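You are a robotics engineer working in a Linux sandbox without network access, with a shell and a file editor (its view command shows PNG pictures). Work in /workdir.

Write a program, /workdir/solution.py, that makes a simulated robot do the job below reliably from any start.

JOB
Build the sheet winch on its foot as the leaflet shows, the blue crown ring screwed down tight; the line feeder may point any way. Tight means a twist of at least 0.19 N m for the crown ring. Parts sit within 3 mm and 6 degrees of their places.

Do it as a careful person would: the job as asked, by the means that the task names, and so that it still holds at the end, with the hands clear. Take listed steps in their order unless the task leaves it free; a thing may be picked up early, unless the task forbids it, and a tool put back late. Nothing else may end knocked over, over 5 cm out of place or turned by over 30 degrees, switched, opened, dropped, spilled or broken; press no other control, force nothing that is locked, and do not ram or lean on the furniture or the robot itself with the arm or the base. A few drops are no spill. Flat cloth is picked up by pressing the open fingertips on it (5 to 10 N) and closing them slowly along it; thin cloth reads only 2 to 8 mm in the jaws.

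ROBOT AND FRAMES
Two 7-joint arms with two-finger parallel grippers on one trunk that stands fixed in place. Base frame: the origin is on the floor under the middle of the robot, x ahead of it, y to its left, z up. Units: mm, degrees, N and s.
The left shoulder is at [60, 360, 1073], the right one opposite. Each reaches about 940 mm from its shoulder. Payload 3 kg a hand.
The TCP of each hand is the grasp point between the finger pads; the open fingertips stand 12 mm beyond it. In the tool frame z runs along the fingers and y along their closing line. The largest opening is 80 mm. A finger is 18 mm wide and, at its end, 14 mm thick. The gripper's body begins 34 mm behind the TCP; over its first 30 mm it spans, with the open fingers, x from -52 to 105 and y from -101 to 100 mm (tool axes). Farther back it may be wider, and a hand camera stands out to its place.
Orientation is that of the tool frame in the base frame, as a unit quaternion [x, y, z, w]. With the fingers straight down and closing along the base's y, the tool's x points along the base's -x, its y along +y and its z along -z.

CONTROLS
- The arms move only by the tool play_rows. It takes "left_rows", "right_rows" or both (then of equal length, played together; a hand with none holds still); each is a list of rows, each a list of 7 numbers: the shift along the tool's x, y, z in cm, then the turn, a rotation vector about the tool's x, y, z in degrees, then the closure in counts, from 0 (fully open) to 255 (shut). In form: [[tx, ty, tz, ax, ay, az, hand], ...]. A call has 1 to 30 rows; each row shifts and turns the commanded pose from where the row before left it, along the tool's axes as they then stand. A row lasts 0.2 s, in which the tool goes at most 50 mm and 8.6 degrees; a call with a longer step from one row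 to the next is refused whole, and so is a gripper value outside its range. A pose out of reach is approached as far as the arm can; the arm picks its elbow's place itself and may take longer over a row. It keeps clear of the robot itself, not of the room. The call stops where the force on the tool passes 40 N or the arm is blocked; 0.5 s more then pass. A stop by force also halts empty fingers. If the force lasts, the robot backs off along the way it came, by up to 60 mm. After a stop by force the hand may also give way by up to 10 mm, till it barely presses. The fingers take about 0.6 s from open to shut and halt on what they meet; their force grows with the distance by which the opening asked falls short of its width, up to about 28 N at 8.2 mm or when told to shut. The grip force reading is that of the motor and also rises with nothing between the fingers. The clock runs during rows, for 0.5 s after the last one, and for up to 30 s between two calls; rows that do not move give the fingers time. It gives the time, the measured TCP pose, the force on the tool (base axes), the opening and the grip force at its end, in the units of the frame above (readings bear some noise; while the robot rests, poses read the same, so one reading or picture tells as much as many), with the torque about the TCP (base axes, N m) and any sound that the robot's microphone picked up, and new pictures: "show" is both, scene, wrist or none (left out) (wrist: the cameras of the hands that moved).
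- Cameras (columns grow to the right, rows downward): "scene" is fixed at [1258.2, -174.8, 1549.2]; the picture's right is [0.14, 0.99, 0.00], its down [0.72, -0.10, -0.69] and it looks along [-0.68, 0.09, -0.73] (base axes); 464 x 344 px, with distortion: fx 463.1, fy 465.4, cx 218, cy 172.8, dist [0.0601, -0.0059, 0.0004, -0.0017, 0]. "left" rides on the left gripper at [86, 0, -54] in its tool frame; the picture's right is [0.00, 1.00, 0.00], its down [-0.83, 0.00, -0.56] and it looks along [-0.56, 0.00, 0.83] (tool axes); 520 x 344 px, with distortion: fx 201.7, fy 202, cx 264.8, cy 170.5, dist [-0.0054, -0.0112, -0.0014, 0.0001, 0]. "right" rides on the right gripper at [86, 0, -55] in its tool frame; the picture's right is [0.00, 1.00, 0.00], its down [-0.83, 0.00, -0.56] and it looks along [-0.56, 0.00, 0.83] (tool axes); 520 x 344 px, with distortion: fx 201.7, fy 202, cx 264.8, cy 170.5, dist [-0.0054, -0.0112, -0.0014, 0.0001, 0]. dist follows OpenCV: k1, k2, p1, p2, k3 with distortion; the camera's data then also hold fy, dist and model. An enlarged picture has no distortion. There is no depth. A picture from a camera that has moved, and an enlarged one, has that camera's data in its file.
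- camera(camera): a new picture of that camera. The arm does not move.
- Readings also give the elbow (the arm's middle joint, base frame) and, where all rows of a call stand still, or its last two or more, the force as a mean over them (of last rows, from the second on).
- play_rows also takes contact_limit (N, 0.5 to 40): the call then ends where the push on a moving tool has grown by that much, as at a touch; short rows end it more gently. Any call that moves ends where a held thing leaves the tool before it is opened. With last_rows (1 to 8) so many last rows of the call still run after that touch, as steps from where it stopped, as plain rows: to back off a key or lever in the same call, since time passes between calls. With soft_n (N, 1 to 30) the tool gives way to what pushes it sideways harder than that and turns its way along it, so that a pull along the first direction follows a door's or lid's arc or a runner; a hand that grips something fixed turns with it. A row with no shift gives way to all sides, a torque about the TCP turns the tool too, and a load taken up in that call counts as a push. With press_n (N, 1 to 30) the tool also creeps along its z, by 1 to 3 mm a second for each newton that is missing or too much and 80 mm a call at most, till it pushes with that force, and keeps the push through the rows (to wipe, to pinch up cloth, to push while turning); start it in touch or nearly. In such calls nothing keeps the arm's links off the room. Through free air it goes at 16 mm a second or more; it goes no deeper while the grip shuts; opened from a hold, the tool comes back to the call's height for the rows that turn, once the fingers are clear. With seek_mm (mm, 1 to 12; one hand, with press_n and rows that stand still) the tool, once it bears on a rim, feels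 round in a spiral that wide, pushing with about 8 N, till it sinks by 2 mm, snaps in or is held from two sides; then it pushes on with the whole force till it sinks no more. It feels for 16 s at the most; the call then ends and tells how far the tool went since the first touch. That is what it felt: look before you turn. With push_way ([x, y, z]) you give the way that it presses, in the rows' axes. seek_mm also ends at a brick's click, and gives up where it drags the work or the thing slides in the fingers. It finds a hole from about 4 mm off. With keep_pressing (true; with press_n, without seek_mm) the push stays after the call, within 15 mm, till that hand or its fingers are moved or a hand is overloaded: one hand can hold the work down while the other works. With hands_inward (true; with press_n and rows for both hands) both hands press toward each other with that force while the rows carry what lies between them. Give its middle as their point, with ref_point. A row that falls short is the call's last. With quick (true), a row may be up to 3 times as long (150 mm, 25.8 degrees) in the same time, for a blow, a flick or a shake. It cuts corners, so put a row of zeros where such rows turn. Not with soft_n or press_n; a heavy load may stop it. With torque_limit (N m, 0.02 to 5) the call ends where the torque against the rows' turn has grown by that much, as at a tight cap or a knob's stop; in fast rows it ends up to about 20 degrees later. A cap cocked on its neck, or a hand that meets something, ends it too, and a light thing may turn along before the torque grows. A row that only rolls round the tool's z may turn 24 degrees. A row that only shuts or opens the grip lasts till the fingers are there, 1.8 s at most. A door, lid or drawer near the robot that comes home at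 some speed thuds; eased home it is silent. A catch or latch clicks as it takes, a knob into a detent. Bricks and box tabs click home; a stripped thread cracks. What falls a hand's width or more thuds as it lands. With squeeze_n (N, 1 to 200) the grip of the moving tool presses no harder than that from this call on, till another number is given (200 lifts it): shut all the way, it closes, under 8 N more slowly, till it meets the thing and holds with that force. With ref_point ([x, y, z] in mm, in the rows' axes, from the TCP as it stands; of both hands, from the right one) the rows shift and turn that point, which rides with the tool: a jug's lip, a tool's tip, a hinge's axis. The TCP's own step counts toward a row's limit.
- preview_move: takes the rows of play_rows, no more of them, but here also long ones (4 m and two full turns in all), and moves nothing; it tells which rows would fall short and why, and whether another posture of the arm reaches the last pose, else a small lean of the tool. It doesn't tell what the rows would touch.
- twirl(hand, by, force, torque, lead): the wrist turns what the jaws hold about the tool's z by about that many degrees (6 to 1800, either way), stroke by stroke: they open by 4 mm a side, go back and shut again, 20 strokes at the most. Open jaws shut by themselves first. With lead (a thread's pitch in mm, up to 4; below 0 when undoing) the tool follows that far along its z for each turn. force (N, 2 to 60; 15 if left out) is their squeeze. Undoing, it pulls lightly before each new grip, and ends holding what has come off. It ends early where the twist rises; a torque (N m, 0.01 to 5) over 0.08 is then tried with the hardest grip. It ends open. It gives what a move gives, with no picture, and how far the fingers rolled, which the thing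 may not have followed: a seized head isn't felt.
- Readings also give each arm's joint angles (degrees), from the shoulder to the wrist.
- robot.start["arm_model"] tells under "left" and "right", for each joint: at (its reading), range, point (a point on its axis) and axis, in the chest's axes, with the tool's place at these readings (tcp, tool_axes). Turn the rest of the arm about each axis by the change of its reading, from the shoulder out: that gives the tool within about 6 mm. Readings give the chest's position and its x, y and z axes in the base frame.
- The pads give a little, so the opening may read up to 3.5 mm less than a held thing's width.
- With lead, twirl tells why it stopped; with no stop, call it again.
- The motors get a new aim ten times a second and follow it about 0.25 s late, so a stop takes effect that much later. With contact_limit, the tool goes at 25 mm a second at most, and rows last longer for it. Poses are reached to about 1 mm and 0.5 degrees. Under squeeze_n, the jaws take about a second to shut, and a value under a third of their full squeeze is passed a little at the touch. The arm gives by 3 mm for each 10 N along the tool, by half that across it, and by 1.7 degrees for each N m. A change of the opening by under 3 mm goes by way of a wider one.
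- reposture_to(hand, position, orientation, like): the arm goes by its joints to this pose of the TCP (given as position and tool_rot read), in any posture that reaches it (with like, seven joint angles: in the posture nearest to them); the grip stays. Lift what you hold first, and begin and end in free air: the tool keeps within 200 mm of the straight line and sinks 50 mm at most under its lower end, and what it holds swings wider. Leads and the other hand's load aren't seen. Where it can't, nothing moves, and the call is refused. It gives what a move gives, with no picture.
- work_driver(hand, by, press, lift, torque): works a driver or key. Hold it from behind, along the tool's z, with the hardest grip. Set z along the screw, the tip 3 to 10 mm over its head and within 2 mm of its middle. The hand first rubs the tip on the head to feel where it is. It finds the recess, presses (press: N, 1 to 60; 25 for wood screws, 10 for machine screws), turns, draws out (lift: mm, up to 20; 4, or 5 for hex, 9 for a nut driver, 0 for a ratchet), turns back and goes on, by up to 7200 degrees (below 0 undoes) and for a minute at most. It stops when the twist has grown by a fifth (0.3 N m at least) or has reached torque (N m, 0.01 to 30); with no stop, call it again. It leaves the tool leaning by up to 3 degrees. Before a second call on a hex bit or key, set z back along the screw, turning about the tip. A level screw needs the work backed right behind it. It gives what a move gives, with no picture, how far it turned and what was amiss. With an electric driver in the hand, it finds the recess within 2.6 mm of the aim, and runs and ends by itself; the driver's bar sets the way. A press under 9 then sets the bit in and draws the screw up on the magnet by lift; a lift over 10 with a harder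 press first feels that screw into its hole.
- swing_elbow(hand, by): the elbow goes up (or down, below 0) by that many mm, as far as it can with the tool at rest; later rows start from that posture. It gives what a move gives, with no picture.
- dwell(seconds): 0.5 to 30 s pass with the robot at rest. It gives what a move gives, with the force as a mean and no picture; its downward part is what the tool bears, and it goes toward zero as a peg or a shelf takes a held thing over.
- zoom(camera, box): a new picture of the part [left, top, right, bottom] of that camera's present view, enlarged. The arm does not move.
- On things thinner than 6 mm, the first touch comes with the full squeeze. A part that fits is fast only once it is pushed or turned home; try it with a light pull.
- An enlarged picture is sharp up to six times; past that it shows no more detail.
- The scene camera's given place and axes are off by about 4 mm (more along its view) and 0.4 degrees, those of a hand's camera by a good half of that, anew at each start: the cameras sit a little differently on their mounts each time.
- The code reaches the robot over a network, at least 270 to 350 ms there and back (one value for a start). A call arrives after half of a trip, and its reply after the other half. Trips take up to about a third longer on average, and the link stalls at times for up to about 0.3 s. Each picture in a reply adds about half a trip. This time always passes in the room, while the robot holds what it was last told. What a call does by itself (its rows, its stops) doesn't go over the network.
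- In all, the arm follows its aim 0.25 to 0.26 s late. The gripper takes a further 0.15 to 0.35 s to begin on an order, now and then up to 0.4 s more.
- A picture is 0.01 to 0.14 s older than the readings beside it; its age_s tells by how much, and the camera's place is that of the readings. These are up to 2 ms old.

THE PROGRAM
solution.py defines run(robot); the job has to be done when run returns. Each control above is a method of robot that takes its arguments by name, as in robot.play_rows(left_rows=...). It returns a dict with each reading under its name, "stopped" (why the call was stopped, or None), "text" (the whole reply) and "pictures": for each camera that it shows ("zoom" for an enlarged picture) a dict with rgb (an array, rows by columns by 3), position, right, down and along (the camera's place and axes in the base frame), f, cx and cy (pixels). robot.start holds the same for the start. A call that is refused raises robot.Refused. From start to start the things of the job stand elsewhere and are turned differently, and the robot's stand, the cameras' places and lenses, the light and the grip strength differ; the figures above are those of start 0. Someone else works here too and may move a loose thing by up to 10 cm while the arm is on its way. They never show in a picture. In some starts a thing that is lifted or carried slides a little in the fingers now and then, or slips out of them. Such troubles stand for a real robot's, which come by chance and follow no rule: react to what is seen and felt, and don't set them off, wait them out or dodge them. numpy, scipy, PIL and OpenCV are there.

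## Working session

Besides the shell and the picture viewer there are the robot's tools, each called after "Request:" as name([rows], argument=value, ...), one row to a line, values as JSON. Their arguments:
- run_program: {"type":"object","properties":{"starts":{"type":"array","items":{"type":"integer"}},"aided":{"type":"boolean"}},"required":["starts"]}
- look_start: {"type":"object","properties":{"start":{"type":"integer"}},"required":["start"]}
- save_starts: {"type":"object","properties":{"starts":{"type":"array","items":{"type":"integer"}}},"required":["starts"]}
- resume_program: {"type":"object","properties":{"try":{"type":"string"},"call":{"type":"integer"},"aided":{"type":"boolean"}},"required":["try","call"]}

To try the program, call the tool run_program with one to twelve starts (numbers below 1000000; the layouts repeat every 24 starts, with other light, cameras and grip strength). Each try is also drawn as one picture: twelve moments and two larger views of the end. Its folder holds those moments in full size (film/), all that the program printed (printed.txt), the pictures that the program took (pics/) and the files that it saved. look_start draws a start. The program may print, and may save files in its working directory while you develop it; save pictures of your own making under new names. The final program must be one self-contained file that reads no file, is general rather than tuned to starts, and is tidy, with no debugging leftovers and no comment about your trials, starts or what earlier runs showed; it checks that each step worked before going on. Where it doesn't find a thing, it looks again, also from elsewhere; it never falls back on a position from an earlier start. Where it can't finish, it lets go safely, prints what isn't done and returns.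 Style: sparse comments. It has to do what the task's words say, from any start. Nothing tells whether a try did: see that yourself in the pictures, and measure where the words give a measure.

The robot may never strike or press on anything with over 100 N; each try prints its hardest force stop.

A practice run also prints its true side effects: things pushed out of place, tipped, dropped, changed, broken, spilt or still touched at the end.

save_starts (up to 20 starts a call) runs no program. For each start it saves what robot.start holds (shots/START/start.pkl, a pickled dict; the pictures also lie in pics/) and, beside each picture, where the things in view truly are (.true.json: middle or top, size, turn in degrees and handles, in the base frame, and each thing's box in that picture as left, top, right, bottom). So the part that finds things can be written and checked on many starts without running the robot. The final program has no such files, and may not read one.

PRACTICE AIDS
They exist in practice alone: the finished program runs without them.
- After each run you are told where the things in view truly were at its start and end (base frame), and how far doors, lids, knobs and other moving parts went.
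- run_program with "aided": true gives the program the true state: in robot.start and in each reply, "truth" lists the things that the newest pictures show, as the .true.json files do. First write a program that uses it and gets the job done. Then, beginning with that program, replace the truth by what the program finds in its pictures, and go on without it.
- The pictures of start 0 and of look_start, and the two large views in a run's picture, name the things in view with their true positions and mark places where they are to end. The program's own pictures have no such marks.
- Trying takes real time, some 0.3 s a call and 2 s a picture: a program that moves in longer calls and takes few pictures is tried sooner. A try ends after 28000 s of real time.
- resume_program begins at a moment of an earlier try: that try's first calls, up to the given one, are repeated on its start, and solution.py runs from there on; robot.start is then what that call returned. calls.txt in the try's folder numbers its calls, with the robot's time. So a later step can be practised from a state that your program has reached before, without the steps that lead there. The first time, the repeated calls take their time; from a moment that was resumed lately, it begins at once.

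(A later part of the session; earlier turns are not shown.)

View /workdir/runs/036_start160/film.png

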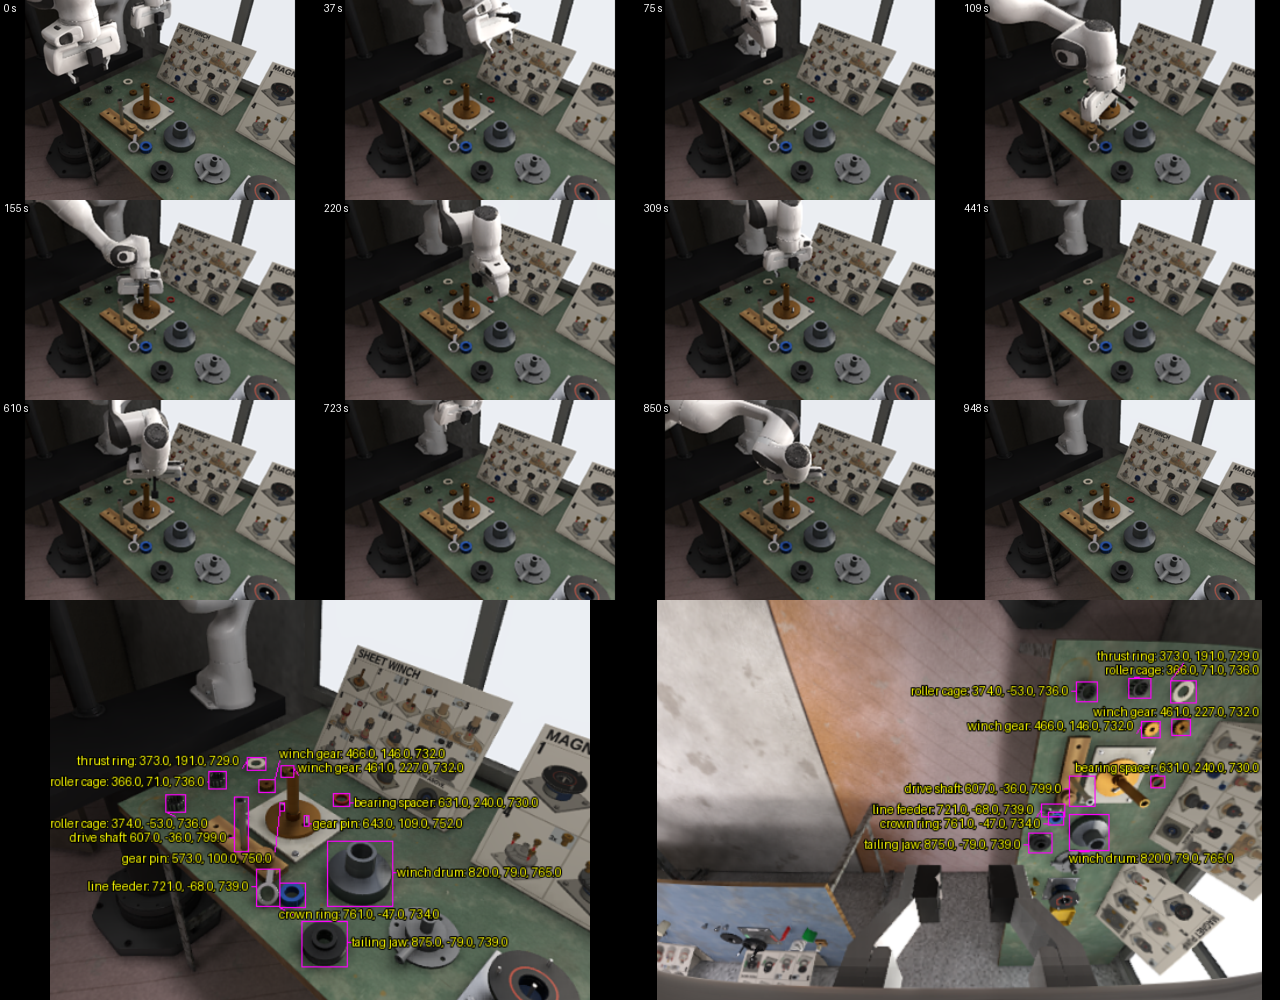

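```bash
cd /workdir; head -c 1500 runs/036_start160/calls.txt; cat dev/debug.py; cat dev/vt.py; cat dev/rl.py; cat dev/lg.sh; cat dev/ed.py
```

```text
1 1.3 s play_rows
2 3.5 s reposture_to
3 5.0 s reposture_to
4 5.4 s zoom
5 5.9 s zoom
6 6.4 s zoom
7 6.9 s zoom
8 12.0 s reposture_to
9 12.3 s zoom
10 12.8 s zoom
11 13.3 s zoom
12 13.9 s zoom
13 15.9 s reposture_to
14 16.2 s zoom
15 16.7 s zoom
16 17.2 s zoom
17 17.8 s zoom
18 22.4 s reposture_to
19 24.8 s reposture_to
20 25.2 s zoom
21 25.7 s zoom
22 26.2 s zoom
23 26.7 s zoom
24 31.8 s reposture_to
25 32.1 s zoom
26 32.6 s zoom
27 33.1 s zoom
28 33.7 s zoom
29 35.7 s reposture_to
30 36.0 s zoom
31 36.5 s zoom
32 37.0 s zoom
33 37.5 s zoom
34 44.7 s reposture_to
35 45.0 s zoom
36 48.4 s reposture_to
37 48.8 s zoom
38 50.6 s play_rows
39 50.9 s zoom
40 53.3 s reposture_to
41 55.0 s play_rows
42 55.3 s zoom
43 57.5 s play_rows
44 57.9 s zoom
45 60.4 s reposture_to
46 62.4 s play_rows
47 62.8 s zoom
48 68.2 s reposture_to
49 70.9 s reposture_to
50 71.2 s zoom
51 74.6 s reposture_to
52 75.0 s zoom
53 76.8 s play_rows
54 77.1 s zoom
55 79.7 s reposture_to
56 81.3 s play_rows
57 81.6 s zoom
58 83.6 s play_rows
59 84.0 s zoom
60 86.3 s reposture_to
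61 88.3 s play_rows
62 88.7 s zoom
63 102.0 s reposture_to
64 102.3 s zoom
65 105.7 s reposture_to
66 106.1 s zoom
67 109.5 s reposture_to
68 109.8 s zoom
69 116.1 s reposture_to
70 116.4 s zoom
71 120.1 s reposture_to
72 120.4 s zoom
73 123.4 s reposture_to
74 123.8 s zoom
75 130.5 s play_rows
76 133.5 s reposture_to
77 135.3 s play_rows
78 135.7 s zoom
79 137.7 s play_rows
80 139.1 s play_rows
81 140.4 s play_rows
82 142.0 s play_rows

# ======== development wrapper (not part of the final program)
import time as _time, traceback as _tb, pickle as _pk, os as _os, json as _json
np.set_printoptions(precision=1, suppress=True, linewidth=220)
_D = dict(n=0, t=0.0, depth=0, log=open("log.txt", "w", buffering=1), jl=open("joints.txt", "w", buffering=1), ov=0, troubles=-1, msgs=[], truth=[], t0=_time.time())


def _log(*a):
    print("%6.1f #%-4d" % (_D["t"], _D["n"]) + " " * _D["depth"], *a, file=_D["log"])


def _fmt(v):
    if isinstance(v, Thing):
        return "%s@%s tilt%.0f m%.2f" % (v.kind.name, v.place, slant(v.pose), v.match)
    if isinstance(v, Arm):
        return v.side
    if isinstance(v, Kind):
        return v.name
    if isinstance(v, Pick):
        return "pick(%s w%.0f play%.0f %s c%.0f)" % (v.arm.side, v.grip.width, v.grip.play, _fmt(v.tool), v.cost)
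    if isinstance(v, Grip):
        return "grip(w%.0f)" % v.width
    if isinstance(v, np.ndarray) and v.shape == (4, 4):
        return "%s%s" % (v[:3, 3], Rotation.from_matrix(DOWN @ v[:3, :3]).as_euler("ZXY", degrees=True).round() * [-1, 1, 1])
    if isinstance(v, (float, np.floating)):
        return "%.2f" % v
    if isinstance(v, (list, tuple)) and len(v) < 5:
        return "(" + ", ".join(_fmt(x) for x in v) + ")"
    if isinstance(v, (int, str, bool, np.bool_, type(None))):
        return str(v)
    return type(v).__name__


def _truth():
    return " ".join("%s%s t%s" % (t["name"].split()[-1][:4], [round(c) for c in t.get("centre", [])], t.get("tilt")) for t in _D["truth"]
                    if t.get("tilt") and t["name"] != "leaflet")


class _Robot:
    def __init__(self, robot):
        self._r, self.start, self.Refused = robot, robot.start, robot.Refused

    def __getattr__(self, name):
        f = getattr(self._r, name)

        def call(**k):
            try:
                r = f(**k)
            except self.Refused as e:
                _log("REFUSED", name, str(e)[:300], {a: np.round(b, 1).tolist() if isinstance(b, list) else b for a, b in k.items() if not a.endswith("_rows")})
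                raise
            _D["n"] += 1
            _D["t"] = r.get("time", _D["t"])
            if r.get("truth"):
                _D["truth"] = r["truth"]
            side = "left" if "left_rows" in k or k.get("hand") == "left" else "right"
            if side + "_elbow" in r and name != "zoom":
                T = frame(r[side + "_position"], Rotation.from_quat(r[side + "_tool_rot"]).as_matrix())
                sh = np.array([60, 360 if side == "left" else -360, 0]); w = (T[:3, 3] - 230 * T[:3, 2] - sh)[:2]; e = (np.array(r[side + "_elbow"]) - sh)[:2]
                print("%6.1f #%d" % (_D["t"], _D["n"]), side[0], name[0], _fmt(T), np.array(r[side + "_joint angles"]).round(), np.array(r[side + "_elbow"]).round(),
                      "off %.0f" % ((w[0] * e[1] - w[1] * e[0]) / norm(w)), file=_D["jl"])
            opts = {a: b for a, b in k.items() if not a.endswith("_rows")}
            if name != "zoom" and (name != "reposture_to" and set(opts) - {"contact_limit"} or r.get("stopped") or "sound" in r.get("text", "")):
                extra = [l for l in r["text"].split("\n") if not l.startswith(("left", "right", "chest", "time", "truth"))]
                _log("·", name[:5], side[0], opts, "p", r.get(side + "_position"), "F", r.get(side + "_wrist_force"), "o", r.get(side + "_opening"),
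                     "STOP " + r["stopped"][:40] if r.get("stopped") else "", " | ".join(extra)[:400])
            return r
        return call


def _wrap(cls, name):
    f = getattr(cls, name)

    def g(self, *a, **k):
        _log(">", name, ", ".join(_fmt(x) for x in a), k or "")
        if name == "recover":
            _D["troubles"] += 1
        _D["depth"] += 1
        t0 = _time.process_time()
        try:
            r = f(self, *a, **k)
        except Exception as e:
            if e is not _D.get("last"):
                _D["last"] = e
                _log("!!", name, repr(e), "truth:", _truth())
                _D["msgs"].append("%d:%s" % (len(self.built), str(e)[-45:]))
            raise
        finally:
            _D["depth"] -= 1
        if r is not None or _time.process_time() - t0 > 3:
            _log("<", name, _fmt(r), "cpu%.0f" % (_time.process_time() - t0))
        if name == "survey":
            _log("rss", __import__("resource").getrusage(0).ru_maxrss // 1024)
            _log("seen", " ".join("%s(%.0f,%.0f t%.0f m%.0f)" % (t.kind.name.split()[-1][:4], *t.place[:2], slant(t.pose), 100 * t.match) for t in self.around + self.loose))
        return r
    setattr(cls, name, g)


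def _overlay(p, thing, others):
    im = np.ascontiguousarray(p.rgb[:, :, ::-1]).copy()
    o = Outline(p, thing, [thing, p.hand, *others])
    for (u, v), w in zip(p.project(apply(thing.pose, o.points)), norm(o.pattern)):
        cv2.circle(im, (int(u * 4), int(v * 4)), 4, (255, 0, 255) if w > .5 else (255, 255, 0), -1, cv2.LINE_AA, 2)
    return im


_refine = refine


def refine(thing, pictures, spread, others=(), about=None, rounds=10):
    r = _refine(thing, pictures, spread, others, about, rounds)
    if 0 < len(pictures) <= 4 and r.kind is not FEEDER_RING and not _D.get('quiet'):
        _D["ov"] += 1
        _log("~ ov%03d" % _D["ov"], _fmt(r), "moved", r.place - thing.place)
        cv2.imwrite("ov%03d.jpg" % _D["ov"], _overlay(pictures[0], r, others))
        with open("ov%03d.pkl" % _D["ov"], "wb") as f:
            _pk.dump(dict(pics=[dict(jpg=cv2.imencode(".png", p.rgb)[1], given=p.given, lens=p.lens, tool=p.tool, mount=p.arm.mount_error, opening=p.arm.opening, side=p.arm.side)
                                for p in pictures], kind=thing.kind.name, start=thing.pose, result=r.pose, spread=spread, about=about,
                          others=[(t.kind.name, t.pose) for t in others], truth=_D["truth"]), f)
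    return r


for _n in [n for n in vars(Builder) if not n.startswith("_") and n not in
           ("things", "other", "park", "use", "seat", "free_spots", "run", "view", "travel", "routes", "routes_aside", "find_upright", "find_surroundings", "release", "missing", "fixture", "in_place", "find_shaft", "look_over", "face", "inset", "spots")]:
    if callable(getattr(Builder, _n)):
        _wrap(Builder, _n)


_creep, _fingers = Arm.creep, Arm.fingers


def _c(self, pose, limit, *a):
    r = _creep(self, pose, limit, *a)
    _log("creep to", pose[:3, 3], "err", self.pose[:3, 3] - pose[:3, 3], rotation_vector(self.pose[:3, :3] @ pose[:3, :3].T), "lag", self.pose[:3, 3] - self.aim[:3, 3], "F", self.force)
    return r


def _f(self, width, **k):
    r = _fingers(self, width, **k)
    _log("fingers", width, "->", self.opening, _fmt(self.pose), "F", self.force)
    return r


Arm.creep, Arm.fingers = _c, _f
_calibrate = calibrate


def calibrate(arm, *a):
    r = _calibrate(arm, *a)
    _log("cal", arm.side, _fmt(r), arm.mount_error[:3, 3], rotation_vector(arm.mount_error[:3, :3]) * 10,
         [round(float(o.score(o.picture.pads.pose[None])[0] / o.weight), 2) for o in [Outline(p, p.pads) for p in a[2]]])
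    return r


_FAULTS = _json.load(open("/workdir/dev/fault.json")) if _os.path.exists("/workdir/dev/fault.json") else {}
_take, _hunt, _newness = Builder.take, hunt, newness


def _dump(p):
    return dict(jpg=cv2.imencode(".png", p.rgb)[1], given=p.given, lens=p.lens, tool=p.tool, mount=p.arm.mount_error, opening=p.arm.opening, side=p.arm.side)


def hunt(kind, spot, views, news, others):
    t0 = _time.process_time()
    _D["quiet"] = True
    r = _hunt(kind, spot, views, news, others)
    _D["quiet"] = False
    _D["ov"] += 1
    _log("hunt ov%03d" % _D["ov"], kind.name, spot, "->", _fmt(r), r and r.centre, "cpu%.0f" % (_time.process_time() - t0), "truth:", _truth())
    if r:
        cv2.imwrite("ov%03d.jpg" % _D["ov"], _overlay(views[0], r, others))
    with open("ov%03d.pkl" % _D["ov"], "wb") as f:
        near = [p for p in news if p.covers(spot[None])[0]]
        _pk.dump(dict(pics=[_dump(p) for p in views], news=[dict(_dump(p), field=p.field(0).astype(np.float16)) for p in near], kind=kind.name, spot=spot, start=frame(spot),
                      result=r.pose if r else frame(spot), others=[(t.kind.name, t.pose) for t in others], truth=_D["truth"]), f)
    return r


def newness(spots, news):
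    r = _newness(spots, news)
    _log("newness", spots[r.argmax()], "%.2f" % r.max())
    return r


def _faulty_take(self, part, pick):
    _take(self, part, pick)
    step = str(len(self.built))
    if step in _D["faults"] and part.kind is STEPS[len(self.built)][0]:
        todo, arm = _D["faults"][step], pick.arm
        share, tilt, z = todo.pop(0)
        if not todo:
            del _D["faults"][step]
        tool = raised(arm.aim, z)
        tool[:2, 3] += share * (self.foot.place - tool[:3, 3])[:2]
        if tilt:
            tools = tool_pose(tool[:3, 3], grid(circling(18), [0], [arm.angles(tool)[2] + tilt]))
            c = stand_costs(arm, tools, [Grip(np.eye(4), 60)], self.things())[:, 0]
            tool = tools[(c + np.random.default_rng(int(_D["t"])).uniform(0, 6, len(c))).argmin()]
        _log("FAULT", part.kind.name, share, tool[:3, 3])
        self.travel(arm, tool)
        arm.fingers(min(arm.opening + 12, 80))
        arm.fingers(0)
        raise Trouble("injected drop")


Builder.take = _faulty_take


class _Enough(Exception):
    pass


_advance = Builder.advance


def _limited(self):
    if len(self.built) >= _D["faults"].get("stop", 99):
        raise _Enough()
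    odd = [p for p in self.loose if p.kind is STEPS[len(self.built)][0] and p not in self.first_things]
    if odd and _D["faults"].pop("shove", 0):
        self.handled = odd[0]
        self.shove(odd[0])
        raise Trouble("injected shove")
    return _advance(self)


Builder.advance = _limited
_recover = Builder.recover


def _bounded(self):
    _D.setdefault("rec", []).append(len(self.built))
    if _D["rec"].count(len(self.built)) > _D["faults"].get("tries", 6):
        raise _Enough()
    return _recover(self)


Builder.recover = _bounded


def run(robot):
    key = _os.getcwd().split("start")[-1].strip("/")
    _D["faults"] = _FAULTS.get(key, {})
    _log("key", key, _os.getcwd())
    for name in _D["faults"].get("first", [])[::-1]:
        STEPS.insert(0, STEPS.pop([s[0] for s in STEPS].index(globals()[name])))
    b = Builder(_Robot(robot))
    try:
        b.run()
        if b.tight and _D["faults"].get("torque"):
            arm, grip = b.active, GRIPS[CROWN][1]
            seats = arm.foot.pose @ frame(CROWN_HOME * UP) @ SPINS
            tool = seats[stand_costs(arm, seats, [grip], b.things(b.built[-1])).argmin()] @ grip.tool
            arm.fingers(64)
            b.travel(arm, shifted(tool, 35 * UP))
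            for gap in (20, 5, 0):
                arm.creep(shifted(tool, gap * UP), 6)
            arm.look(b.built[-1].rim())
            arm.fingers(0)
            for _ in range(8):
                stop = arm.play([arm.aim @ turn("z", 0.25)] * 3, squeeze_n=200)
                _log("TORQUE", arm.reply[arm.side + "_torque"], arm.angles(arm.pose), arm.opening, stop)
                if abs(arm.reply[arm.side + "_torque"][2]) > 0.25:
                    break
            arm.fingers(70)
            arm.look(b.built[-1].rim())
            arm.go(shifted(arm.aim, 60 * UP))
    except _Enough:
        pass
    except Exception:
        _log(_tb.format_exc())
        print(_tb.format_exc()[-300:])
    _log("end; real %.0f s, cpu %.0f s" % (_time.time() - _D["t0"], _time.process_time()))
    print("MB", __import__("resource").getrusage(0).ru_maxrss // 1024, "built", len(b.built), "tight", b.tight, "t", _D["t"], _D["msgs"])


_lower = Builder.lower


def _faulty_lower(self, arm, pose, entry, drop):
    if len(self.built) in _D["faults"].get("low", []):
        _D["faults"]["low"].remove(len(self.built))
        arm.creep(shifted(pose @ arm.grip().tool, (entry + 3) * UP), 6)
        _log("FAULT low")
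        arm.fingers(min(arm.opening + 12, 80))
        arm.go(shifted(arm.aim, 30 * UP))
        arm.fingers(0)
        raise Trouble("injected low drop")
    return _lower(self, arm, pose, entry, drop)


Builder.lower = _faulty_lower
import sys,time; sys.path.insert(0,'/workdir/dev')
from data import *
for f in ('p1_base','p2_shapes','p3_vision'): exec(compile(open('/workdir/dev/%s.py'%f).read(),f,'exec'))
np.set_printoptions(precision=2,suppress=True,linewidth=200)
class FA:
    def __init__(s,side): s.side=side; s.mount_error=np.eye(4); s.opening=80; s.closure=0; s.pose=np.eye(4); s.held=None
def pics(L,key,arms):
    out=[]
    for e in L[key]:
        a=arms[e['side']]; a.pose=e['pose']; a.opening=e['opening']; out.append(Picture(e['pic'],a))
    return out
def overlay(p,things,k=1,others=(),crop=None):
    im=cv2.resize(np.ascontiguousarray(p.rgb),None,fx=k,fy=k,interpolation=cv2.INTER_CUBIC); allp=[]
    for t in things:
        o=Outline(p,t,[t,p.hand]+[x for x in others if x is not t]); uv=(p.project(apply(t.pose,o.points))+.5)*k-.5
        for (u,v),w in zip(uv,norm(o.pattern)): cv2.circle(im,(int(u*4),int(v*4)),4,(255,0,255) if w>.5 else (0,255,255),-1,cv2.LINE_AA,2)
        allp.append(uv)
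    if crop:
        uv=np.vstack(allp)
        if len(uv):
            lo=np.maximum(uv.min(0)-crop,0).astype(int); hi=(uv.max(0)+crop).astype(int); im=im[lo[1]:hi[1],lo[0]:hi[0]]
    return im
def mont(ims,cols,w,h=None,labels=None,out='/workdir/tmp/m.png'):
    montage([np.zeros((h or int(w*.66),w,3),np.uint8)]*0+[pad(i,w,h or int(w*.66)) for i in ims],cols,w,out,labels)
def pad(im,w,h):
    k=min(w/im.shape[1],h/im.shape[0]); r=cv2.resize(im,(max(1,int(im.shape[1]*k)),max(1,int(im.shape[0]*k))),interpolation=cv2.INTER_AREA if k<1 else cv2.INTER_CUBIC)
    o=np.zeros((h,w,3),np.uint8); o[:r.shape[0],:r.shape[1]]=r; return o
def cal_all(starts=None,show=False):
    out={}
    for s in starts or logs():
        L=load(s); arms={k:FA(k) for k in('right','left')}; P=pics(L,'calib',arms)
        for k,a in arms.items():
            ps=[p for p in P if p.arm is a]
            f=calibrate(a,Thing(FOOT,frame([*(L['foot'][:2] if s!=6 else (610,150)),TABLE])@turn('z',90.*(s in(5,10,15)))),ps)
            if show: print(s,k[0],len(ps),f.place[:2],rotation_vector(f.pose[:3,:3])[2].round(1),round(f.match,2),a.mount_error[:3,3],rotation_vector(a.mount_error[:3,:3]))
            out[s,k]=(a.mount_error,f.pose)
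    pickle.dump(out,open('/workdir/tmp/cal.pkl','wb')); return out
def loaded(s):
    C=pickle.load(open('/workdir/tmp/cal.pkl','rb')); L=load(s); arms={k:FA(k) for k in('right','left')}
    for k in arms: arms[k].mount_error=C[s,k][0]; arms[k].foot=Thing(FOOT,C[s,k][1])
    return L,arms
def circ(r,z,x=0,y=0,n=48):
    a=np.linspace(0,2*np.pi,n,endpoint=False); o=np.c_[np.cos(a),np.sin(a),0*a]
    return np.array([x,y,z])+r*o, np.c_[-o[:,1],o[:,0],0*a], o
def line(a,b,o,n=20):
    p=np.linspace(a,b,n+2)[1:-1]; return p,np.tile(unit(np.array(b,float)-a),(n,1)),np.tile(np.array(o,float),(n,1))
def scan(views,edge,da=np.arange(-3,3.01,.1),db=np.arange(-4,4.01,.25),way2=UP,top=2):
    """views: (picture, thing). returns peaks of (d_out, d_z, score)"""
    P,T,O=edge; G=grid(da,db); S=np.zeros(len(G)); n=0
    for p,t in views:
        W=apply(t.pose,P); eye=p.pose[:3,3]; ok=p.covers(W)&~hidden(W+2.5*unit(eye-W),eye,[t,p.hand])
        if ok.sum()<3: continue
        pat=edge_pattern(p.project(apply(t.pose,P+T))-p.project(W))[ok]
        Q=P[ok][None]+G[:,0,None,None]*O[ok][None]+G[:,1,None,None]*np.array(way2)
        S+=sample(p.field(0),p.project(apply(t.pose,Q.reshape(-1,3))).reshape(len(G),-1,2)).reshape(len(G),-1)@pat.ravel(); n+=ok.sum()
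    S=(S/max(n,1)).reshape(len(da),len(db)).astype(np.float32); pk=np.flatnonzero((S==cv2.dilate(S,np.ones((5,5)))).ravel()); pk=pk[np.argsort(-S.ravel()[pk])][:top]
    return ' | '.join('%+.2f %+.2f (%.2f)'%(*G[i],S.ravel()[i]) for i in pk)
NAMES={'gear pin':PIN,'winch gear':GEAR,'roller cage':CAGE,'thrust ring':THRUST,'bearing spacer':SPACER,'winch drum':DRUM,'tailing jaw':JAW,'drive shaft':SHAFT,'crown ring':CROWN,'winch parts block':BLOCK,'pump housing':PUMP,'line feeder':FEEDER}
def truths(L):
    T={}
    for t in L['start']['truth']+L['truth']:
        if not any(n==t['name'] and norm(np.array(c)-t['centre'])<6 for n,c in T): T[t['name'],tuple(t['centre'])]=t
    return list(T.values())
def true_thing(t):
    k=NAMES[t['name']]; return Thing(k,frame([*t['centre'][:2],729 if k is SHAFT else TABLE])@turn('z',float(t['yaw'])))
KINDS={k.name:k for k in (PIN,GEAR,THRUST,CAGE,SPACER,DRUM,JAW,FEEDER,SHAFT,CROWN,FOOT,BLOCK,PUMP,LEAFLET)}
def ov(path):
    d=pickle.load(open(path,'rb')); P=[]
    for e in d['pics']:
        a=FA(e['side']); a.pose=e['tool']; a.opening=e['opening']; a.mount_error=e['mount']; g=e['given']; K=e['lens']
        P.append(Picture(dict(rgb=cv2.imdecode(e['jpg'],1),position=g[:3,3],right=g[:3,0],down=g[:3,1],along=g[:3,2],f=K[0,0],cx=K[0,2],cy=K[1,2]),a))
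    d['P']=P; d['thing']=Thing(KINDS.get(d['kind']),d['result']); d['things']=[Thing(KINDS[n],p) for n,p in d['others'] if n in KINDS]
    return d
def hv(path):
    d=ov(path); N=[]
    for e in d['news']:
        a=FA(e['side']); a.opening=e['opening']; a.mount_error=e['mount']; g=e['given']; K=e['lens']
        p=Picture(dict(rgb=cv2.imdecode(e['jpg'],1),position=g[:3,3],right=g[:3,0],down=g[:3,1],along=g[:3,2],f=K[0,0],cx=K[0,2],cy=K[1,2]),a); p.mask=(norm(e['field'].astype(np.float32))/np.maximum(norm(p.field(0)),1e-6))[...,None].clip(0,1).astype(np.float16); p=copy(p); N.append(p)
    d['N']=N; return d
def around(p,t,show=True,k=3,m=20,others=()):
    uv=p.project(t.rim()); lo=np.maximum(uv.min(0)-m,0).astype(int); hi=(uv.max(0)+m).astype(int)
    return overlay(p,[t]*show,k,others)[k*lo[1]:k*hi[1],k*lo[0]:k*hi[0]]
# loads pictures of a run: Run('021_start3').surveys() -> list of 16 Pictures each; .pics(a,b) by call number
exec(open('/workdir/dev/vt.py').read())
import json,os
class Run:
    def __init__(s,name):
        s.dir='/workdir/runs/%s/'%name; s.log=open(s.dir+'log.txt').read().split('\n'); s.arms={k:FA(k) for k in('right','left')}
        for l in s.log:
            m=re.search(r'cal (\w+) foot@\[(.*?)\].*?\[(.*?)\] \[(.*?)\]',l)
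            if m:
                f=lambda i:np.array(m.group(i).split(),float); a=s.arms[m.group(1)]; a.mount_error=nudge(np.r_[f(3),f(4)/10]); a.foot=Thing(FOOT,frame(f(2))@turn('z',90.*(abs(f(2)[0]-750)<20)))
        s.foot=s.arms['right'].foot
        s.side={}; s.open={}
        for l in open(s.dir+'joints.txt'):
            w=l.split(); s.side[int(w[1][1:])]={'l':'left','r':'right'}[w[2]]
        files=sorted(int(f[:-10]) for f in os.listdir(s.dir+'pics') if f.endswith('zoom.json'))
        s.zooms=[int(l.split()[0]) for l in open(s.dir+'calls.txt') if l.split()[-1]=='zoom']; s.file=dict(zip(s.zooms,files)); s.nf=(len(files),len(s.zooms))
    def pic(s,n,opening=80):
        d=json.load(open(s.dir+'pics/%03d_zoom.json'%s.file[n])); d['rgb']=cv2.imread(s.dir+'pics/%03d_zoom.png'%s.file[n])[:,:,::-1].copy()
        a=s.arms[s.side[max(k for k in s.side if k<n)]]; a.opening=opening; p=Picture(d,a); p.n=n; return p
    def calls(s,pat): return [int(re.search(r'#(\d+)',l).group(1)) for l in s.log if re.search(pat,l)]
    def after(s,n,k): return [s.pic(z) for z in [z for z in s.zooms if z>n][:k]]
    def surveys(s,k=99): return [s.after(n,24) for n in s.calls('> survey')[:k]]
def crop(p,P,r=30,k=3):
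    uv=p.project(np.array([P],float))[0]; sc=p.lens[0,0]/norm(p.pose[:3,3]-P); h=int(r*sc)
    return cv2.getRectSubPix(np.ascontiguousarray(p.rgb),(2*h,2*h),(float(uv[0]),float(uv[1])))
#!/bin/bash
# lg.sh run [pattern] [width] [from_t] [to_t]: compact log
grep -E "^ *[0-9.]+ #" /workdir/runs/$1/log.txt | awk -v a=${4:-0} -v b=${5:-99999} '$1>=a && $1<=b' | grep -E "${2:-.}" | sed -E 's/ +/ /g; s/\[ /[/g; s/ #[0-9]+ / /; s/\.[0-9]//' | cut -c1-${3:-200}
def sub(f,a,b,n=1):
    f='/workdir/dev/'+{'1':'p1_base','2':'p2_shapes','3':'p3_vision','4':'p4_arm','5':'p5_plan','6':'p6_job'}.get(f,f)+'.py'
    s=open(f).read(); assert a in s,(f,a); open(f,'w').write(s.replace(a,b) if n==0 else s.replace(a,b,n))
def between(f,a,b,new):
    f='/workdir/dev/'+{'1':'p1_base','2':'p2_shapes','3':'p3_vision','4':'p4_arm','5':'p5_plan','6':'p6_job'}.get(f,f)+'.py'
    s=open(f).read(); i=s.index(a); j=s.index(b,i+1) if b else len(s); open(f,'w').write(s[:i]+new+s[j:])
```

```bash
cd /workdir; cat dev/p3_vision.py
```

```text
# ---------------------------------------------------------------- pictures

CAMERA = frame([85.6, 0, -54.6], spin([0, -34.2, 0]) @ spin([0, 0, 90]))
CONTRASTS = np.array([[0.5, 0.7, 0.4], [6, -6, 0], [1, 1, -2]])


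def gradients(rgb, sigma):
    """Products of the colour gradient's x and y, summed over the contrasts."""
    tone = cv2.GaussianBlur(cv2.transform(np.log(rgb.astype(np.float32) + 20), CONTRASTS), (0, 0), sigma)
    gx, gy = (cv2.Sobel(tone, -1, dx, 1 - dx, scale=sigma / 8) for dx in (1, 0))
    return [np.einsum("ijk,ijk->ij", a, b) for a, b in ((gx, gx), (gy, gy), (gx, gy))]


def edge_field(rgb, sigma):
    """Colour gradient at twice its angle, scaled so that any clean edge peaks near 1."""
    xx, yy, xy = gradients(rgb, sigma)
    peak = cv2.dilate(xx + yy, np.ones((2 * round(1.5 * sigma) + 1,) * 2)) + 0.06 ** 2
    return np.dstack([(xx - yy) / peak, 2 * xy / peak])


def edge_pattern(ways):
    """What the edge field holds on edges that run these ways."""
    x, y = unit(ways).T
    return np.c_[y * y - x * x, -2 * x * y].astype(np.float32)


def sample(image, columns, rows):
    return cv2.remap(image, columns, rows, cv2.INTER_LINEAR, borderMode=cv2.BORDER_REFLECT)


def hidden(points, eye, things):
    steps = np.minimum(np.cumsum(np.linspace(1.2, 10, 44)), norm(eye - points)[:, None])
    rays = points[:, None] + steps[..., None] * unit(eye - points)[:, None]
    return sum((thing.distance(rays, 1).min(1) < -0.15 for thing in things), np.zeros(len(points))) > 0


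@lru_cache(40)
def blurred_edges(picture, level):
    if level:
        return cv2.GaussianBlur(blurred_edges(picture, 0), (0, 0), 2.0 ** (level - 1))
    return edge_field(picture.rgb, 1.2) * picture.mask


class Picture:
    def __init__(self, data, arm):
        self.arm, self.rgb, self.holding = arm, data["rgb"], bool(arm.held)
        self.given = frame(data["position"], np.c_[data["right"], data["down"], data["along"]])
        self.lens = np.array([[data["f"], 0, data["cx"]], [0, data["f"], data["cy"]], [0, 0, 1]])
        self.tool = self.given @ inverse(CAMERA)
        self.pads = Thing(Pads(80 * (1 - arm.closure / 255)), self.tool)
        self.hand = Thing(Kind("hand", [box for box, _ in finger_boxes(arm.opening)], 101, 12), self.tool)
        self.mask = np.float16(1)

    @property
    def pose(self):
        return self.given @ self.arm.mount_error

    def project(self, points):
        local = apply(inverse(self.pose), points)
        return self.lens[:2, 2] + self.lens[0, 0] * local[..., :2] / np.maximum(local[..., 2:], 1)

    def covers(self, points):
        pixels = self.project(points)
        return np.all((pixels > 3) & (pixels < np.array(self.rgb.shape[1::-1]) - 4), axis=-1)

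    def colours(self, points):
        return sample(self.rgb, *self.project(points).T[:, None].astype(np.float32))[0]

    def values(self, image, points):
        """What an image of the picture's size holds at these points; 0 outside it."""
        out, shown = np.zeros(len(points)), self.covers(points)
        out[shown] = image[tuple(self.project(points[shown]).astype(int).T[::-1])]
        return out

    def field(self, blur):
        return blurred_edges(self, int(np.clip(round(np.log2(max(blur, 0.1)) + 1), 0, 5)))

    def ground(self, origin=(0, 0)):
        """The map from millimetres on the bench to pixels."""
        return self.lens @ (inverse(self.pose) @ frame([*origin, TABLE]))[:3, [0, 1, 3]]

    def news(self, earlier):
        """A copy that keeps only the edges which an earlier picture from the same place lacks."""
        old = cv2.warpPerspective(earlier.rgb, earlier.ground() @ inverse(self.ground()), self.rgb.shape[1::-1],
                                  flags=cv2.INTER_LINEAR | cv2.WARP_INVERSE_MAP, borderMode=cv2.BORDER_REPLICATE)
        now, then = (np.sqrt(sum(gradients(rgb, 1.2)[:2])) for rgb in (self.rgb, old))
        gain = np.maximum(now - 1.5 * cv2.dilate(then, np.ones((3, 3))), 0)
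        return self.masked(gain / (gain + 0.03)).without([self.hand, earlier.hand])

    def without(self, things):
        """A copy that lacks the edges on and round these things, but for broad faces that parts may lie on."""
        keep = np.ones(self.rgb.shape[:2], np.uint8)
        for thing in things:
            for solid in thing.kind.solids + thing.kind.bulk * (thing.kind is not LEAFLET):
                rim = apply(thing.pose, solid.edges(9000 * UP)[:, :3])
                hull = cv2.convexHull(self.project(rim).astype(np.int32))
                cv2.polylines(keep, [hull], True, 0, 10)
                if thing.kind not in (FOOT, BLOCK) or np.ptp(rim[:, :2], axis=0).max() < 60:
                    cv2.fillConvexPoly(keep, hull, 0)
        return self.masked(keep)

    def masked(self, shares):
        picture = copy(self)
        picture.mask = self.mask * shares[..., None].astype(np.float16)
        return picture


class Outline:
    """The edges of a thing that a picture should show."""

    def __init__(self, picture, thing, screens=()):
        self.picture = picture
        eye = picture.pose[:3, 3]
        edges = thing.edges(eye, picture.holding)
        edges = edges[picture.covers(apply(thing.pose, edges[:, :3]))]
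        edges = edges[~hidden(apply(thing.pose, edges[:, :3]), eye, screens)]
        # Teeth make a poor circle, so less is asked of a gear.
        self.points, self.weight = edges[:, :3], edges[:, 6].sum() * (0.8 if thing.kind is GEAR else 1)
        ends = [picture.project(apply(thing.pose, self.points + share * edges[:, 3:6])) for share in (0, 1)]
        self.pattern = edge_pattern(ends[1] - ends[0]) * edges[:, 6:].astype(np.float32)
        self.scale = picture.lens[0, 0] / norm(thing.place - eye)

    def thinned(self, count):
        """Keeps about so many points."""
        every = 1 + len(self.points) // count
        self.points, self.pattern = self.points[::every], every * self.pattern[::every]
        return self

    def score(self, poses, blur=0, mounts=None):
        camera = self.picture.pose if mounts is None else self.picture.given @ mounts
        rows = (self.picture.lens @ inverse(camera)[..., :3, :] @ poses).astype(np.float32)
        x, y, depth = np.moveaxis(rows, 1, 0) @ np.c_[self.points, np.ones(len(self.points))].T.astype(np.float32)
        depth = np.maximum(depth, 1)
        seen = sample(self.picture.field(blur * self.scale), x / depth, y / depth)
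        return seen.reshape(len(seen), -1) @ self.pattern.ravel()


def outlines(pictures, thing, others=()):
    rim = thing.rim()
    lines = [Outline(picture, thing, [thing, picture.hand, *others]) for picture in pictures
             if picture.covers(rim).sum() > 8]
    return [line for line in lines if line.weight > 8]


def climb(score, spread, blur, rounds, count):
    """Cross-entropy search round zero for the highest score(values, blur); the blur shrinks as it goes."""
    random = np.random.default_rng(0)
    free = np.flatnonzero(spread)
    mean, cover = np.zeros(len(free)), np.diag(np.square(spread, dtype=float)[free])
    values, bound = np.zeros((count, len(spread))), 3 * np.asarray(spread)[free]
    for width in np.geomspace(blur, 0.1, rounds):
        values[:, free] = np.clip(random.multivariate_normal(mean, cover, count), -bound, bound)
        values[0, free] = mean
        best = values[np.argsort(-score(values, width))[:count // 8]][:, free]
        cover = 0.3 * cover + 0.7 * (best - mean).T @ (best - mean) / len(best)
        mean = best.mean(0)
    values[0, free] = mean
    return values[0]


def nudge(values):
    return frame(values[..., :3], spin(values[..., 3:6]))


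def refine(thing, pictures, spread, others=(), about=None, rounds=10):
    """Fits a thing's edges, shifting and turning it in the frame `about` by some `spread` (mm, degrees)."""
    about = frame(thing.centre) if about is None else about
    lines = outlines(pictures, thing, others)
    if not lines:
        return Thing(thing.kind, thing.pose)
    weight, start = sum(line.weight for line in lines), inverse(about) @ thing.pose
    spread = np.array(spread, float)

    def score(values, blur):
        poses = about @ nudge(values) @ start
        return (sum(line.score(poses, blur) for line in lines) / weight
                - 0.001 * np.sum((values / np.maximum(spread, 1e-6)) ** 2, 1))

    values = climb(score, spread, 0.6 * spread[:3].max(), rounds, 40 * np.count_nonzero(spread))
    pose = about @ nudge(values) @ start
    return Thing(thing.kind, pose, float(sum(line.score(pose[None])[0] for line in lines) / weight))


def calibrate(arm, foot, pictures, finger_pictures):
    """Fits the camera's place on its mount and the foot's place together."""
    fingers = [Outline(picture, picture.pads) for picture in finger_pictures]
    spread = np.array([2.5, 2.5, 2.5, 0.3, 0.3, 0.3, 3, 3, 0, 0, 0, 2])
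    for share in (1, 0.3):
        lines = outlines(pictures, foot)
        weight, mount = sum(line.weight for line in lines), arm.mount_error
        before = np.r_[mount[:3, 3], rotation_vector(mount[:3, :3])]

        def score(values, blur):
            poses, mounts = foot.pose @ nudge(values[:, 6:]), nudge(before + values[:, :6])
            return (sum(line.score(poses, blur, mounts) for line in lines) / weight
                    + sum(line.score(line.picture.pads.pose, blur, mounts) / line.weight for line in fingers) / 6
                    - 0.001 * np.sum(((before + values[:, :6]) / spread[:6]) ** 2, 1))

        values = climb(score, share * spread, 2.5 * share, 20, 300)
        arm.mount_error = nudge(before + values[:6])
        foot = Thing(foot.kind, foot.pose @ nudge(values[6:]), float(sum(
            line.score(foot.pose @ nudge(values[None, 6:]))[0] for line in lines) / weight))
    return foot


def off_colour(thing, pictures, others=()):
    """How far the colour of a thing's face lies outside the bounds of its kind."""
    face = thing.face()
    around = np.vstack([circle(min(thing.kind.radius, 90) + gap, TABLE, *thing.place[:2]) for gap in (12, 25, 40)])
    found = []
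    for picture in pictures:
        shown = picture.covers(face)
        if shown.sum() > 8:
            shown &= ~hidden(face + UP, picture.pose[:3, 3], [picture.hand, *others])
        if shown.sum() > 8:
            own, table = (np.median(np.log(picture.colours(points) + 10.0), axis=0)
                          for points in (face[shown], around))
            found.append([own[0] - own[1], own[2] - own[1], (own - table).mean()])
    if not found:
        return 1.0
    colour = np.median(found, axis=0)
    return float(np.abs(colour - np.clip(colour, *np.transpose(thing.kind.colours))) @ [1, 1, 0.4])


def shows_teeth(gear, picture, others):
    """Whether light and shade alternate round a gear's side, as they do on its 18 teeth."""
    points = apply(gear.pose, np.vstack([circle(19, z, count=145)[1:] for z in (6, 9, 12)]))
    eye = picture.pose[:3, 3]
    shown = picture.covers(points) & ~hidden(points + 2 * unit(eye - points), eye, [gear, picture.hand, *others])
    tone = np.where(shown, np.log(picture.colours(points).sum(1) + 30.0), np.nan).reshape(3, -1)
    ripple = np.abs(2 * tone - np.roll(tone, 4, 1) - np.roll(tone, -4, 1))
    return np.sum(ripple > 0.16) > max(np.sum(ripple <= 0.16), 20)


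def sunk(thing, others):
    """Whether a thing would take up the room of another."""
    rim = thing.rim()
    rim = np.vstack([rim, (rim + rim.mean(0)) / 2])
    return any(np.mean(other.distance(rim, 1) < -1.5) > 0.1 for other in others)


def buried(thing, others):
    """Whether the material under a thing's face would lie within another."""
    inside = apply(thing.pose, thing.kind.face - 4 * UP)
    return any(np.mean(other.distance(inside, 1) < -1.5) > 0.3 for other in others)


def clashes(thing, others):
    return any(norm((thing.place - other.place)[:2]) < 11 for other in others) or sunk(thing, others)


class Overhead:
    """The edges in several views, laid over each other on level planes with cells of 2 mm."""

    def __init__(self, pictures, centre, half):
        self.pictures, self.corner, self.size = pictures, np.array(centre[:2]) - half, half
        self.views = {}
        for picture in pictures:
            warp = picture.ground(self.corner - 0.5)
            layers = np.dstack([picture.rgb, np.pad(np.full(np.array(picture.rgb.shape[:2]) - 6, 1, np.uint8), 3)])
            layers = cv2.warpPerspective(layers, warp, (2 * half, 2 * half), borderMode=cv2.BORDER_REPLICATE,
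                                         flags=cv2.INTER_LINEAR | cv2.WARP_INVERSE_MAP)
            left, top, width, height = cv2.boundingRect(layers[..., 3].copy())
            if min(width, height) > 8:
                window = np.s_[top:top + height, left:left + width]
                field = np.zeros((2 * half, 2 * half, 3), np.float32)
                field[window] = np.dstack([edge_field(layers[window][..., :3], 1.0), np.ones((height, width))])
                field[window] *= layers[window][..., 3:]
                eye = tuple(picture.pose[:3, 3].round())
                self.views[eye] = self.views.get(eye, 0) + cv2.resize(field, (half, half), interpolation=cv2.INTER_AREA)
        for field in self.views.values():
            field /= np.maximum(field[..., 2:], 1)

    def plane(self, z):
        total = np.zeros((self.size, self.size, 3), np.float32)
        for eye, field in self.views.items():
            scale = (eye[2] - TABLE) / (eye[2] - z)
            warp = np.c_[scale * np.eye(2), (1 - scale) * (eye[:2] - self.corner) / 2]
            total += cv2.warpAffine(field, warp, total.shape[:2], flags=cv2.INTER_LINEAR | cv2.WARP_INVERSE_MAP)
        return [total[..., i] / (total[..., 2] + 0.5) for i in (0, 1)]

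    def search(self, kind, rests, count):
        """The best places for a kind of thing that lies in one of these poses, shifted along the table."""
        best, which = np.zeros((self.size, self.size), np.float32), np.zeros((self.size, self.size), int)
        plane_at = lru_cache(None)(self.plane)
        for index, rest in enumerate(rests):
            edges = Thing(kind, rest).edges(9000 * UP)
            points = apply(rest, edges[:, :3])
            keep = np.flatnonzero((edges[:, 6] == 1) & (points[:, 2] < TABLE + 150))
            keep = keep[~hidden(points[keep], 9000 * UP, [Thing(kind, rest)])]
            keep = keep[::1 + len(keep) // 70]
            total = np.zeros_like(best)
            for point, pattern in zip(points[keep], edge_pattern(edges[keep, 3:6] @ rest[:2, :3].T)):
                shift = np.round(point[1::-1] / 2).astype(int)
                source, target = (tuple(slice(max(s, 0), max(self.size + min(s, 0), 0)) for s in way) for way in (shift, -shift))
                for plane, share in zip(plane_at(3 * round(point[2] / 3)), pattern):
                    cv2.scaleAdd(plane[source], float(share / len(keep)), total[target], total[target])
            which[total > best] = index
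            best = np.maximum(best, total)
        peaks = np.argwhere((best == cv2.dilate(best, np.ones((9, 9)))) & (best > 0.03))
        peaks = peaks[np.argsort(-best[tuple(peaks.T)])[:count]]
        return [Thing(kind, shifted(rests[which[row, column]], [*self.corner + 2 * np.array([column, row]), 0]),
                      float(best[row, column])) for row, column in peaks]

    def find(self, kind, rests, count, others, plausible=lambda guess: True):
        """Up to `count` fits for a kind of thing, the surest first."""
        guesses = (guess for guess in self.search(FEEDER_RING if kind is FEEDER else kind, rests, 80)
                   if plausible(guess) and not clashes(Thing(guess.kind, shifted(guess.pose, 8 * UP * (kind is FEEDER))), others)
                   and off_colour(guess, self.pictures, others) < 0.12)
        fits = [fit_feeder(guess, self.pictures, others, 6) if kind is FEEDER else
                refine(guess, self.pictures, [2, 2, 0, 0, 0, yaw_spread(guess)], others, rounds=6)
                for guess in islice(guesses, count)]
        found = []
        for fit in sorted(fits, key=lambda fit: 2 * off_colour(fit, self.pictures, others) - fit.match):
            if fit.match > 0.2 and not clashes(fit, found):
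                found.append(fit)
        return found


def newness(spots, news):
    """For each spot, how many new edges lie round it."""
    return sum(picture.values(cv2.GaussianBlur(norm(picture.field(0)), (0, 0), 8), spots) for picture in news)


def clutter(spots, pictures):
    """For each spot, how many strong edges that run different ways lie round it."""
    total, blur = 0, partial(cv2.GaussianBlur, ksize=(0, 0), sigmaX=14)
    for picture in pictures:
        tone = blur(np.log(picture.rgb.mean(2, dtype=np.float32) + 20), sigmaX=1.2)
        steep = sum(cv2.Sobel(tone, -1, dx, 1 - dx) ** 2 for dx in (1, 0))
        edges = picture.field(0) * (steep / (steep + 0.28))[..., None]
        total += picture.values(blur(norm(edges)) - norm(blur(edges)), spots)
    return total / (1 + sum(picture.covers(spots) for picture in pictures))


def hunt(kind, spot, views, news, others):
    """The best fit for a part that may lie any way near a spot, or None."""
    shape = FEEDER_RING if kind is FEEDER else kind
    size = np.hypot(shape.radius, shape.height / 2)
    step, reach, angle = np.clip(size / 9, 2.5, 6), 16 + 0.8 * size, np.clip(400 / size, 6, 15)
    lifts = max(spot[2] - TABLE - 30, 0) + np.arange(0, 36, 7)
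    offsets = grid(np.arange(-reach, reach, step), np.arange(-reach, reach, step), lifts) + spot * [1, 1, 0]
    guesses = []
    for pitch in range(0, 127, 9) if kind is SHAFT else range(0, 181 if kind in (JAW, DRUM) else 91, 15):
        for rest in laid(shape, pitch, circling(1 + int(360 / angle * np.sin(np.radians(pitch))))):
            lines = [line.thinned(70) for line in outlines(views + news, Thing(shape, shifted(rest, offsets.mean(0))))]
            poses = shifted(rest, offsets)
            scores = sum((line.score(poses, 0.6 * step) for line in lines), np.zeros(len(poses)))
            guesses.append(Thing(shape, poses[scores.argmax()].copy(), scores.max() / sum([line.weight for line in lines], 1)))
    guesses.sort(key=lambda guess: -guess.match)
    fits = [(fit_feeder if kind is FEEDER else fit_round)(guess, views, others) for guess in guesses[:6]]
    found = []
    for fit in fits:
        if fit.match > 0.25 and not sunk(fit, others) and off_colour(fit, views, others) < 0.15:
            new = refine(fit, news, [0.5, 0.5, 0, 0, 0, 0], others, rounds=4).match
            afloat = min(abs(gap_under(fit.rim(), others)), 10)
            found += [Thing(kind, fit.pose, fit.match + new - 0.01 * afloat)] * (new > 0.14 or fit.match > 0.45)
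    return max(found, key=lambda fit: fit.match, default=None)


def yaw_spread(thing):
    if thing.kind in PARTS and slant(thing.pose) < 1:
        return 0
    return min(100 / norm(thing.rim() - thing.centre).max(), 6)


def circling(count):
    return np.arange(count) * 360 / count


RING_RESTS = np.concatenate([laid(FEEDER_RING, pitch, circling(count), np.arange(0, 42 - pitch / 2, 6))
                             for pitch, count in ((0, 1), (20, 8), (36, 12))])


def fit_round(guess, pictures, others):
    """Fits a round part in any pose, but prefers one that is flat or on its side on a level face."""
    kind = guess.kind
    free = guess
    for share in (1, 0.4):
        free = refine(free, pictures, share * np.r_[2, 2, 3, np.full(3, min(200 / kind.height, 7))], others)
    axis = free.pose[:3, 2] * (np.sign(free.pose[2, 2]) if kind in REVERSIBLE else 1)
    yaw, pitch = np.degrees([np.arctan2(axis[1], axis[0]), np.arccos(np.clip(axis[2], -1, 1))])
    lift = free.rim()[:, 2].min() - TABLE
    level = LEVELS[np.abs(LEVELS - lift).argmin()]
    free, flat = (Thing(kind, shifted(laid(kind, angle, [yaw], [z])[0], free.centre * [1, 1, 0]), free.match)
                  for angle, z in ((pitch, max(lift, 0)), ((0, side_pitch(kind), 180)[round(pitch / 90)], level)))
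    flat = refine(flat, pictures, [1.5, 1.5, 0, 0, 0, yaw_spread(flat) / 2], others)
    return flat if flat.match > free.match - 0.06 and gap_under(flat.rim(), others) > -2.5 else free


def fit_feeder(guess, pictures, others, rounds=10):
    """Fits the feeder's ring, then finds the arm and the leg that belong to it, either way up."""
    ring = guess.pose if guess.pose[2, 2] > 0 else guess.pose @ overturn(FEEDER)
    ring = refine(Thing(FEEDER_RING, ring), pictures, [2, 2, 3, 7, 7, 7 * guess.lying], others, rounds=rounds)
    bar = Kind("bar", FEEDER.solids[1:2], 47, 8)
    core, end = grid([44], [0], [-19, -7, 5.5]), grid([42, 46], [-6, 6], [-22, 8])
    starts = [guess.pose] * (guess.kind is FEEDER)
    for face in (np.eye(4), overturn(FEEDER)):
        poses = ring.pose @ turn("z", circling(60)) @ face
        scores = np.where(gap_under(apply(poses, core), others) > -1, 0, -np.inf)
        for first in range(0, len(poses), 5):
            for line in outlines(pictures, Thing(bar, poses[first + 2]), [ring]):
                scores[first:first + 5] += line.score(poses[first:first + 5], 1)
        starts.append(poses[scores.argmax()])

    def merit(fit):
        sunken = gap_under(apply(fit.pose, core), others) < -1
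        return fit.match - 0.01 * min(abs(gap_under(apply(fit.pose, end), others)), 10) - 0.1 * sunken

    return max((refine(Thing(FEEDER, pose), pictures, [1, 1, 1, 3, 3, 4], others, frame(pose[:3, 3]), rounds)
                for pose in starts), key=merit)


def gap_under(points, others):
    """Least gap between these points and what could bear them."""
    return np.min([points[..., 2] - TABLE, *(other.distance(points, 30) for other in others)], axis=(0, -1))
```

```bash
cd /workdir; cat > dev/t70.py <<'E'
import sys,os,json,cv2,numpy as np
run=sys.argv[1]; a,b=int(sys.argv[2]),int(sys.argv[3]); step=int(sys.argv[4]) if len(sys.argv)>4 else 1
d='/workdir/runs/%s/'%run
files=sorted(int(f[:-10]) for f in os.listdir(d+'pics') if f.endswith('zoom.json'))
L=[l.split() for l in open(d+'calls.txt')]
zooms=[(int(l[0]),l[1]) for l in L if l[-1]=='zoom']
# skip survey bursts
nums=[z[0] for z in zooms]; S=set(nums)
ims=[]
for (n,t),f in zip(zooms,files):
    if a<=n<=b and not (n-1 in S or n+1 in S):
        im=cv2.imread(d+'pics/%03d_zoom.png'%f); im=cv2.resize(im,(300,200),interpolation=cv2.INTER_AREA)
        cv2.putText(im,'#%d %ss'%(n,t),(3,14),0,.5,(0,255,255),1); ims.append(im)
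ims=ims[::step][:30]
while len(ims)%5: ims.append(np.zeros_like(ims[0]))
cv2.imwrite('/workdir/tmp/m.png',np.vstack([np.hstack(ims[i:i+5]) for i in range(0,len(ims),5)]))
E
python dev/t70.py 036_start160 75 330
```

```text
(no output)
```

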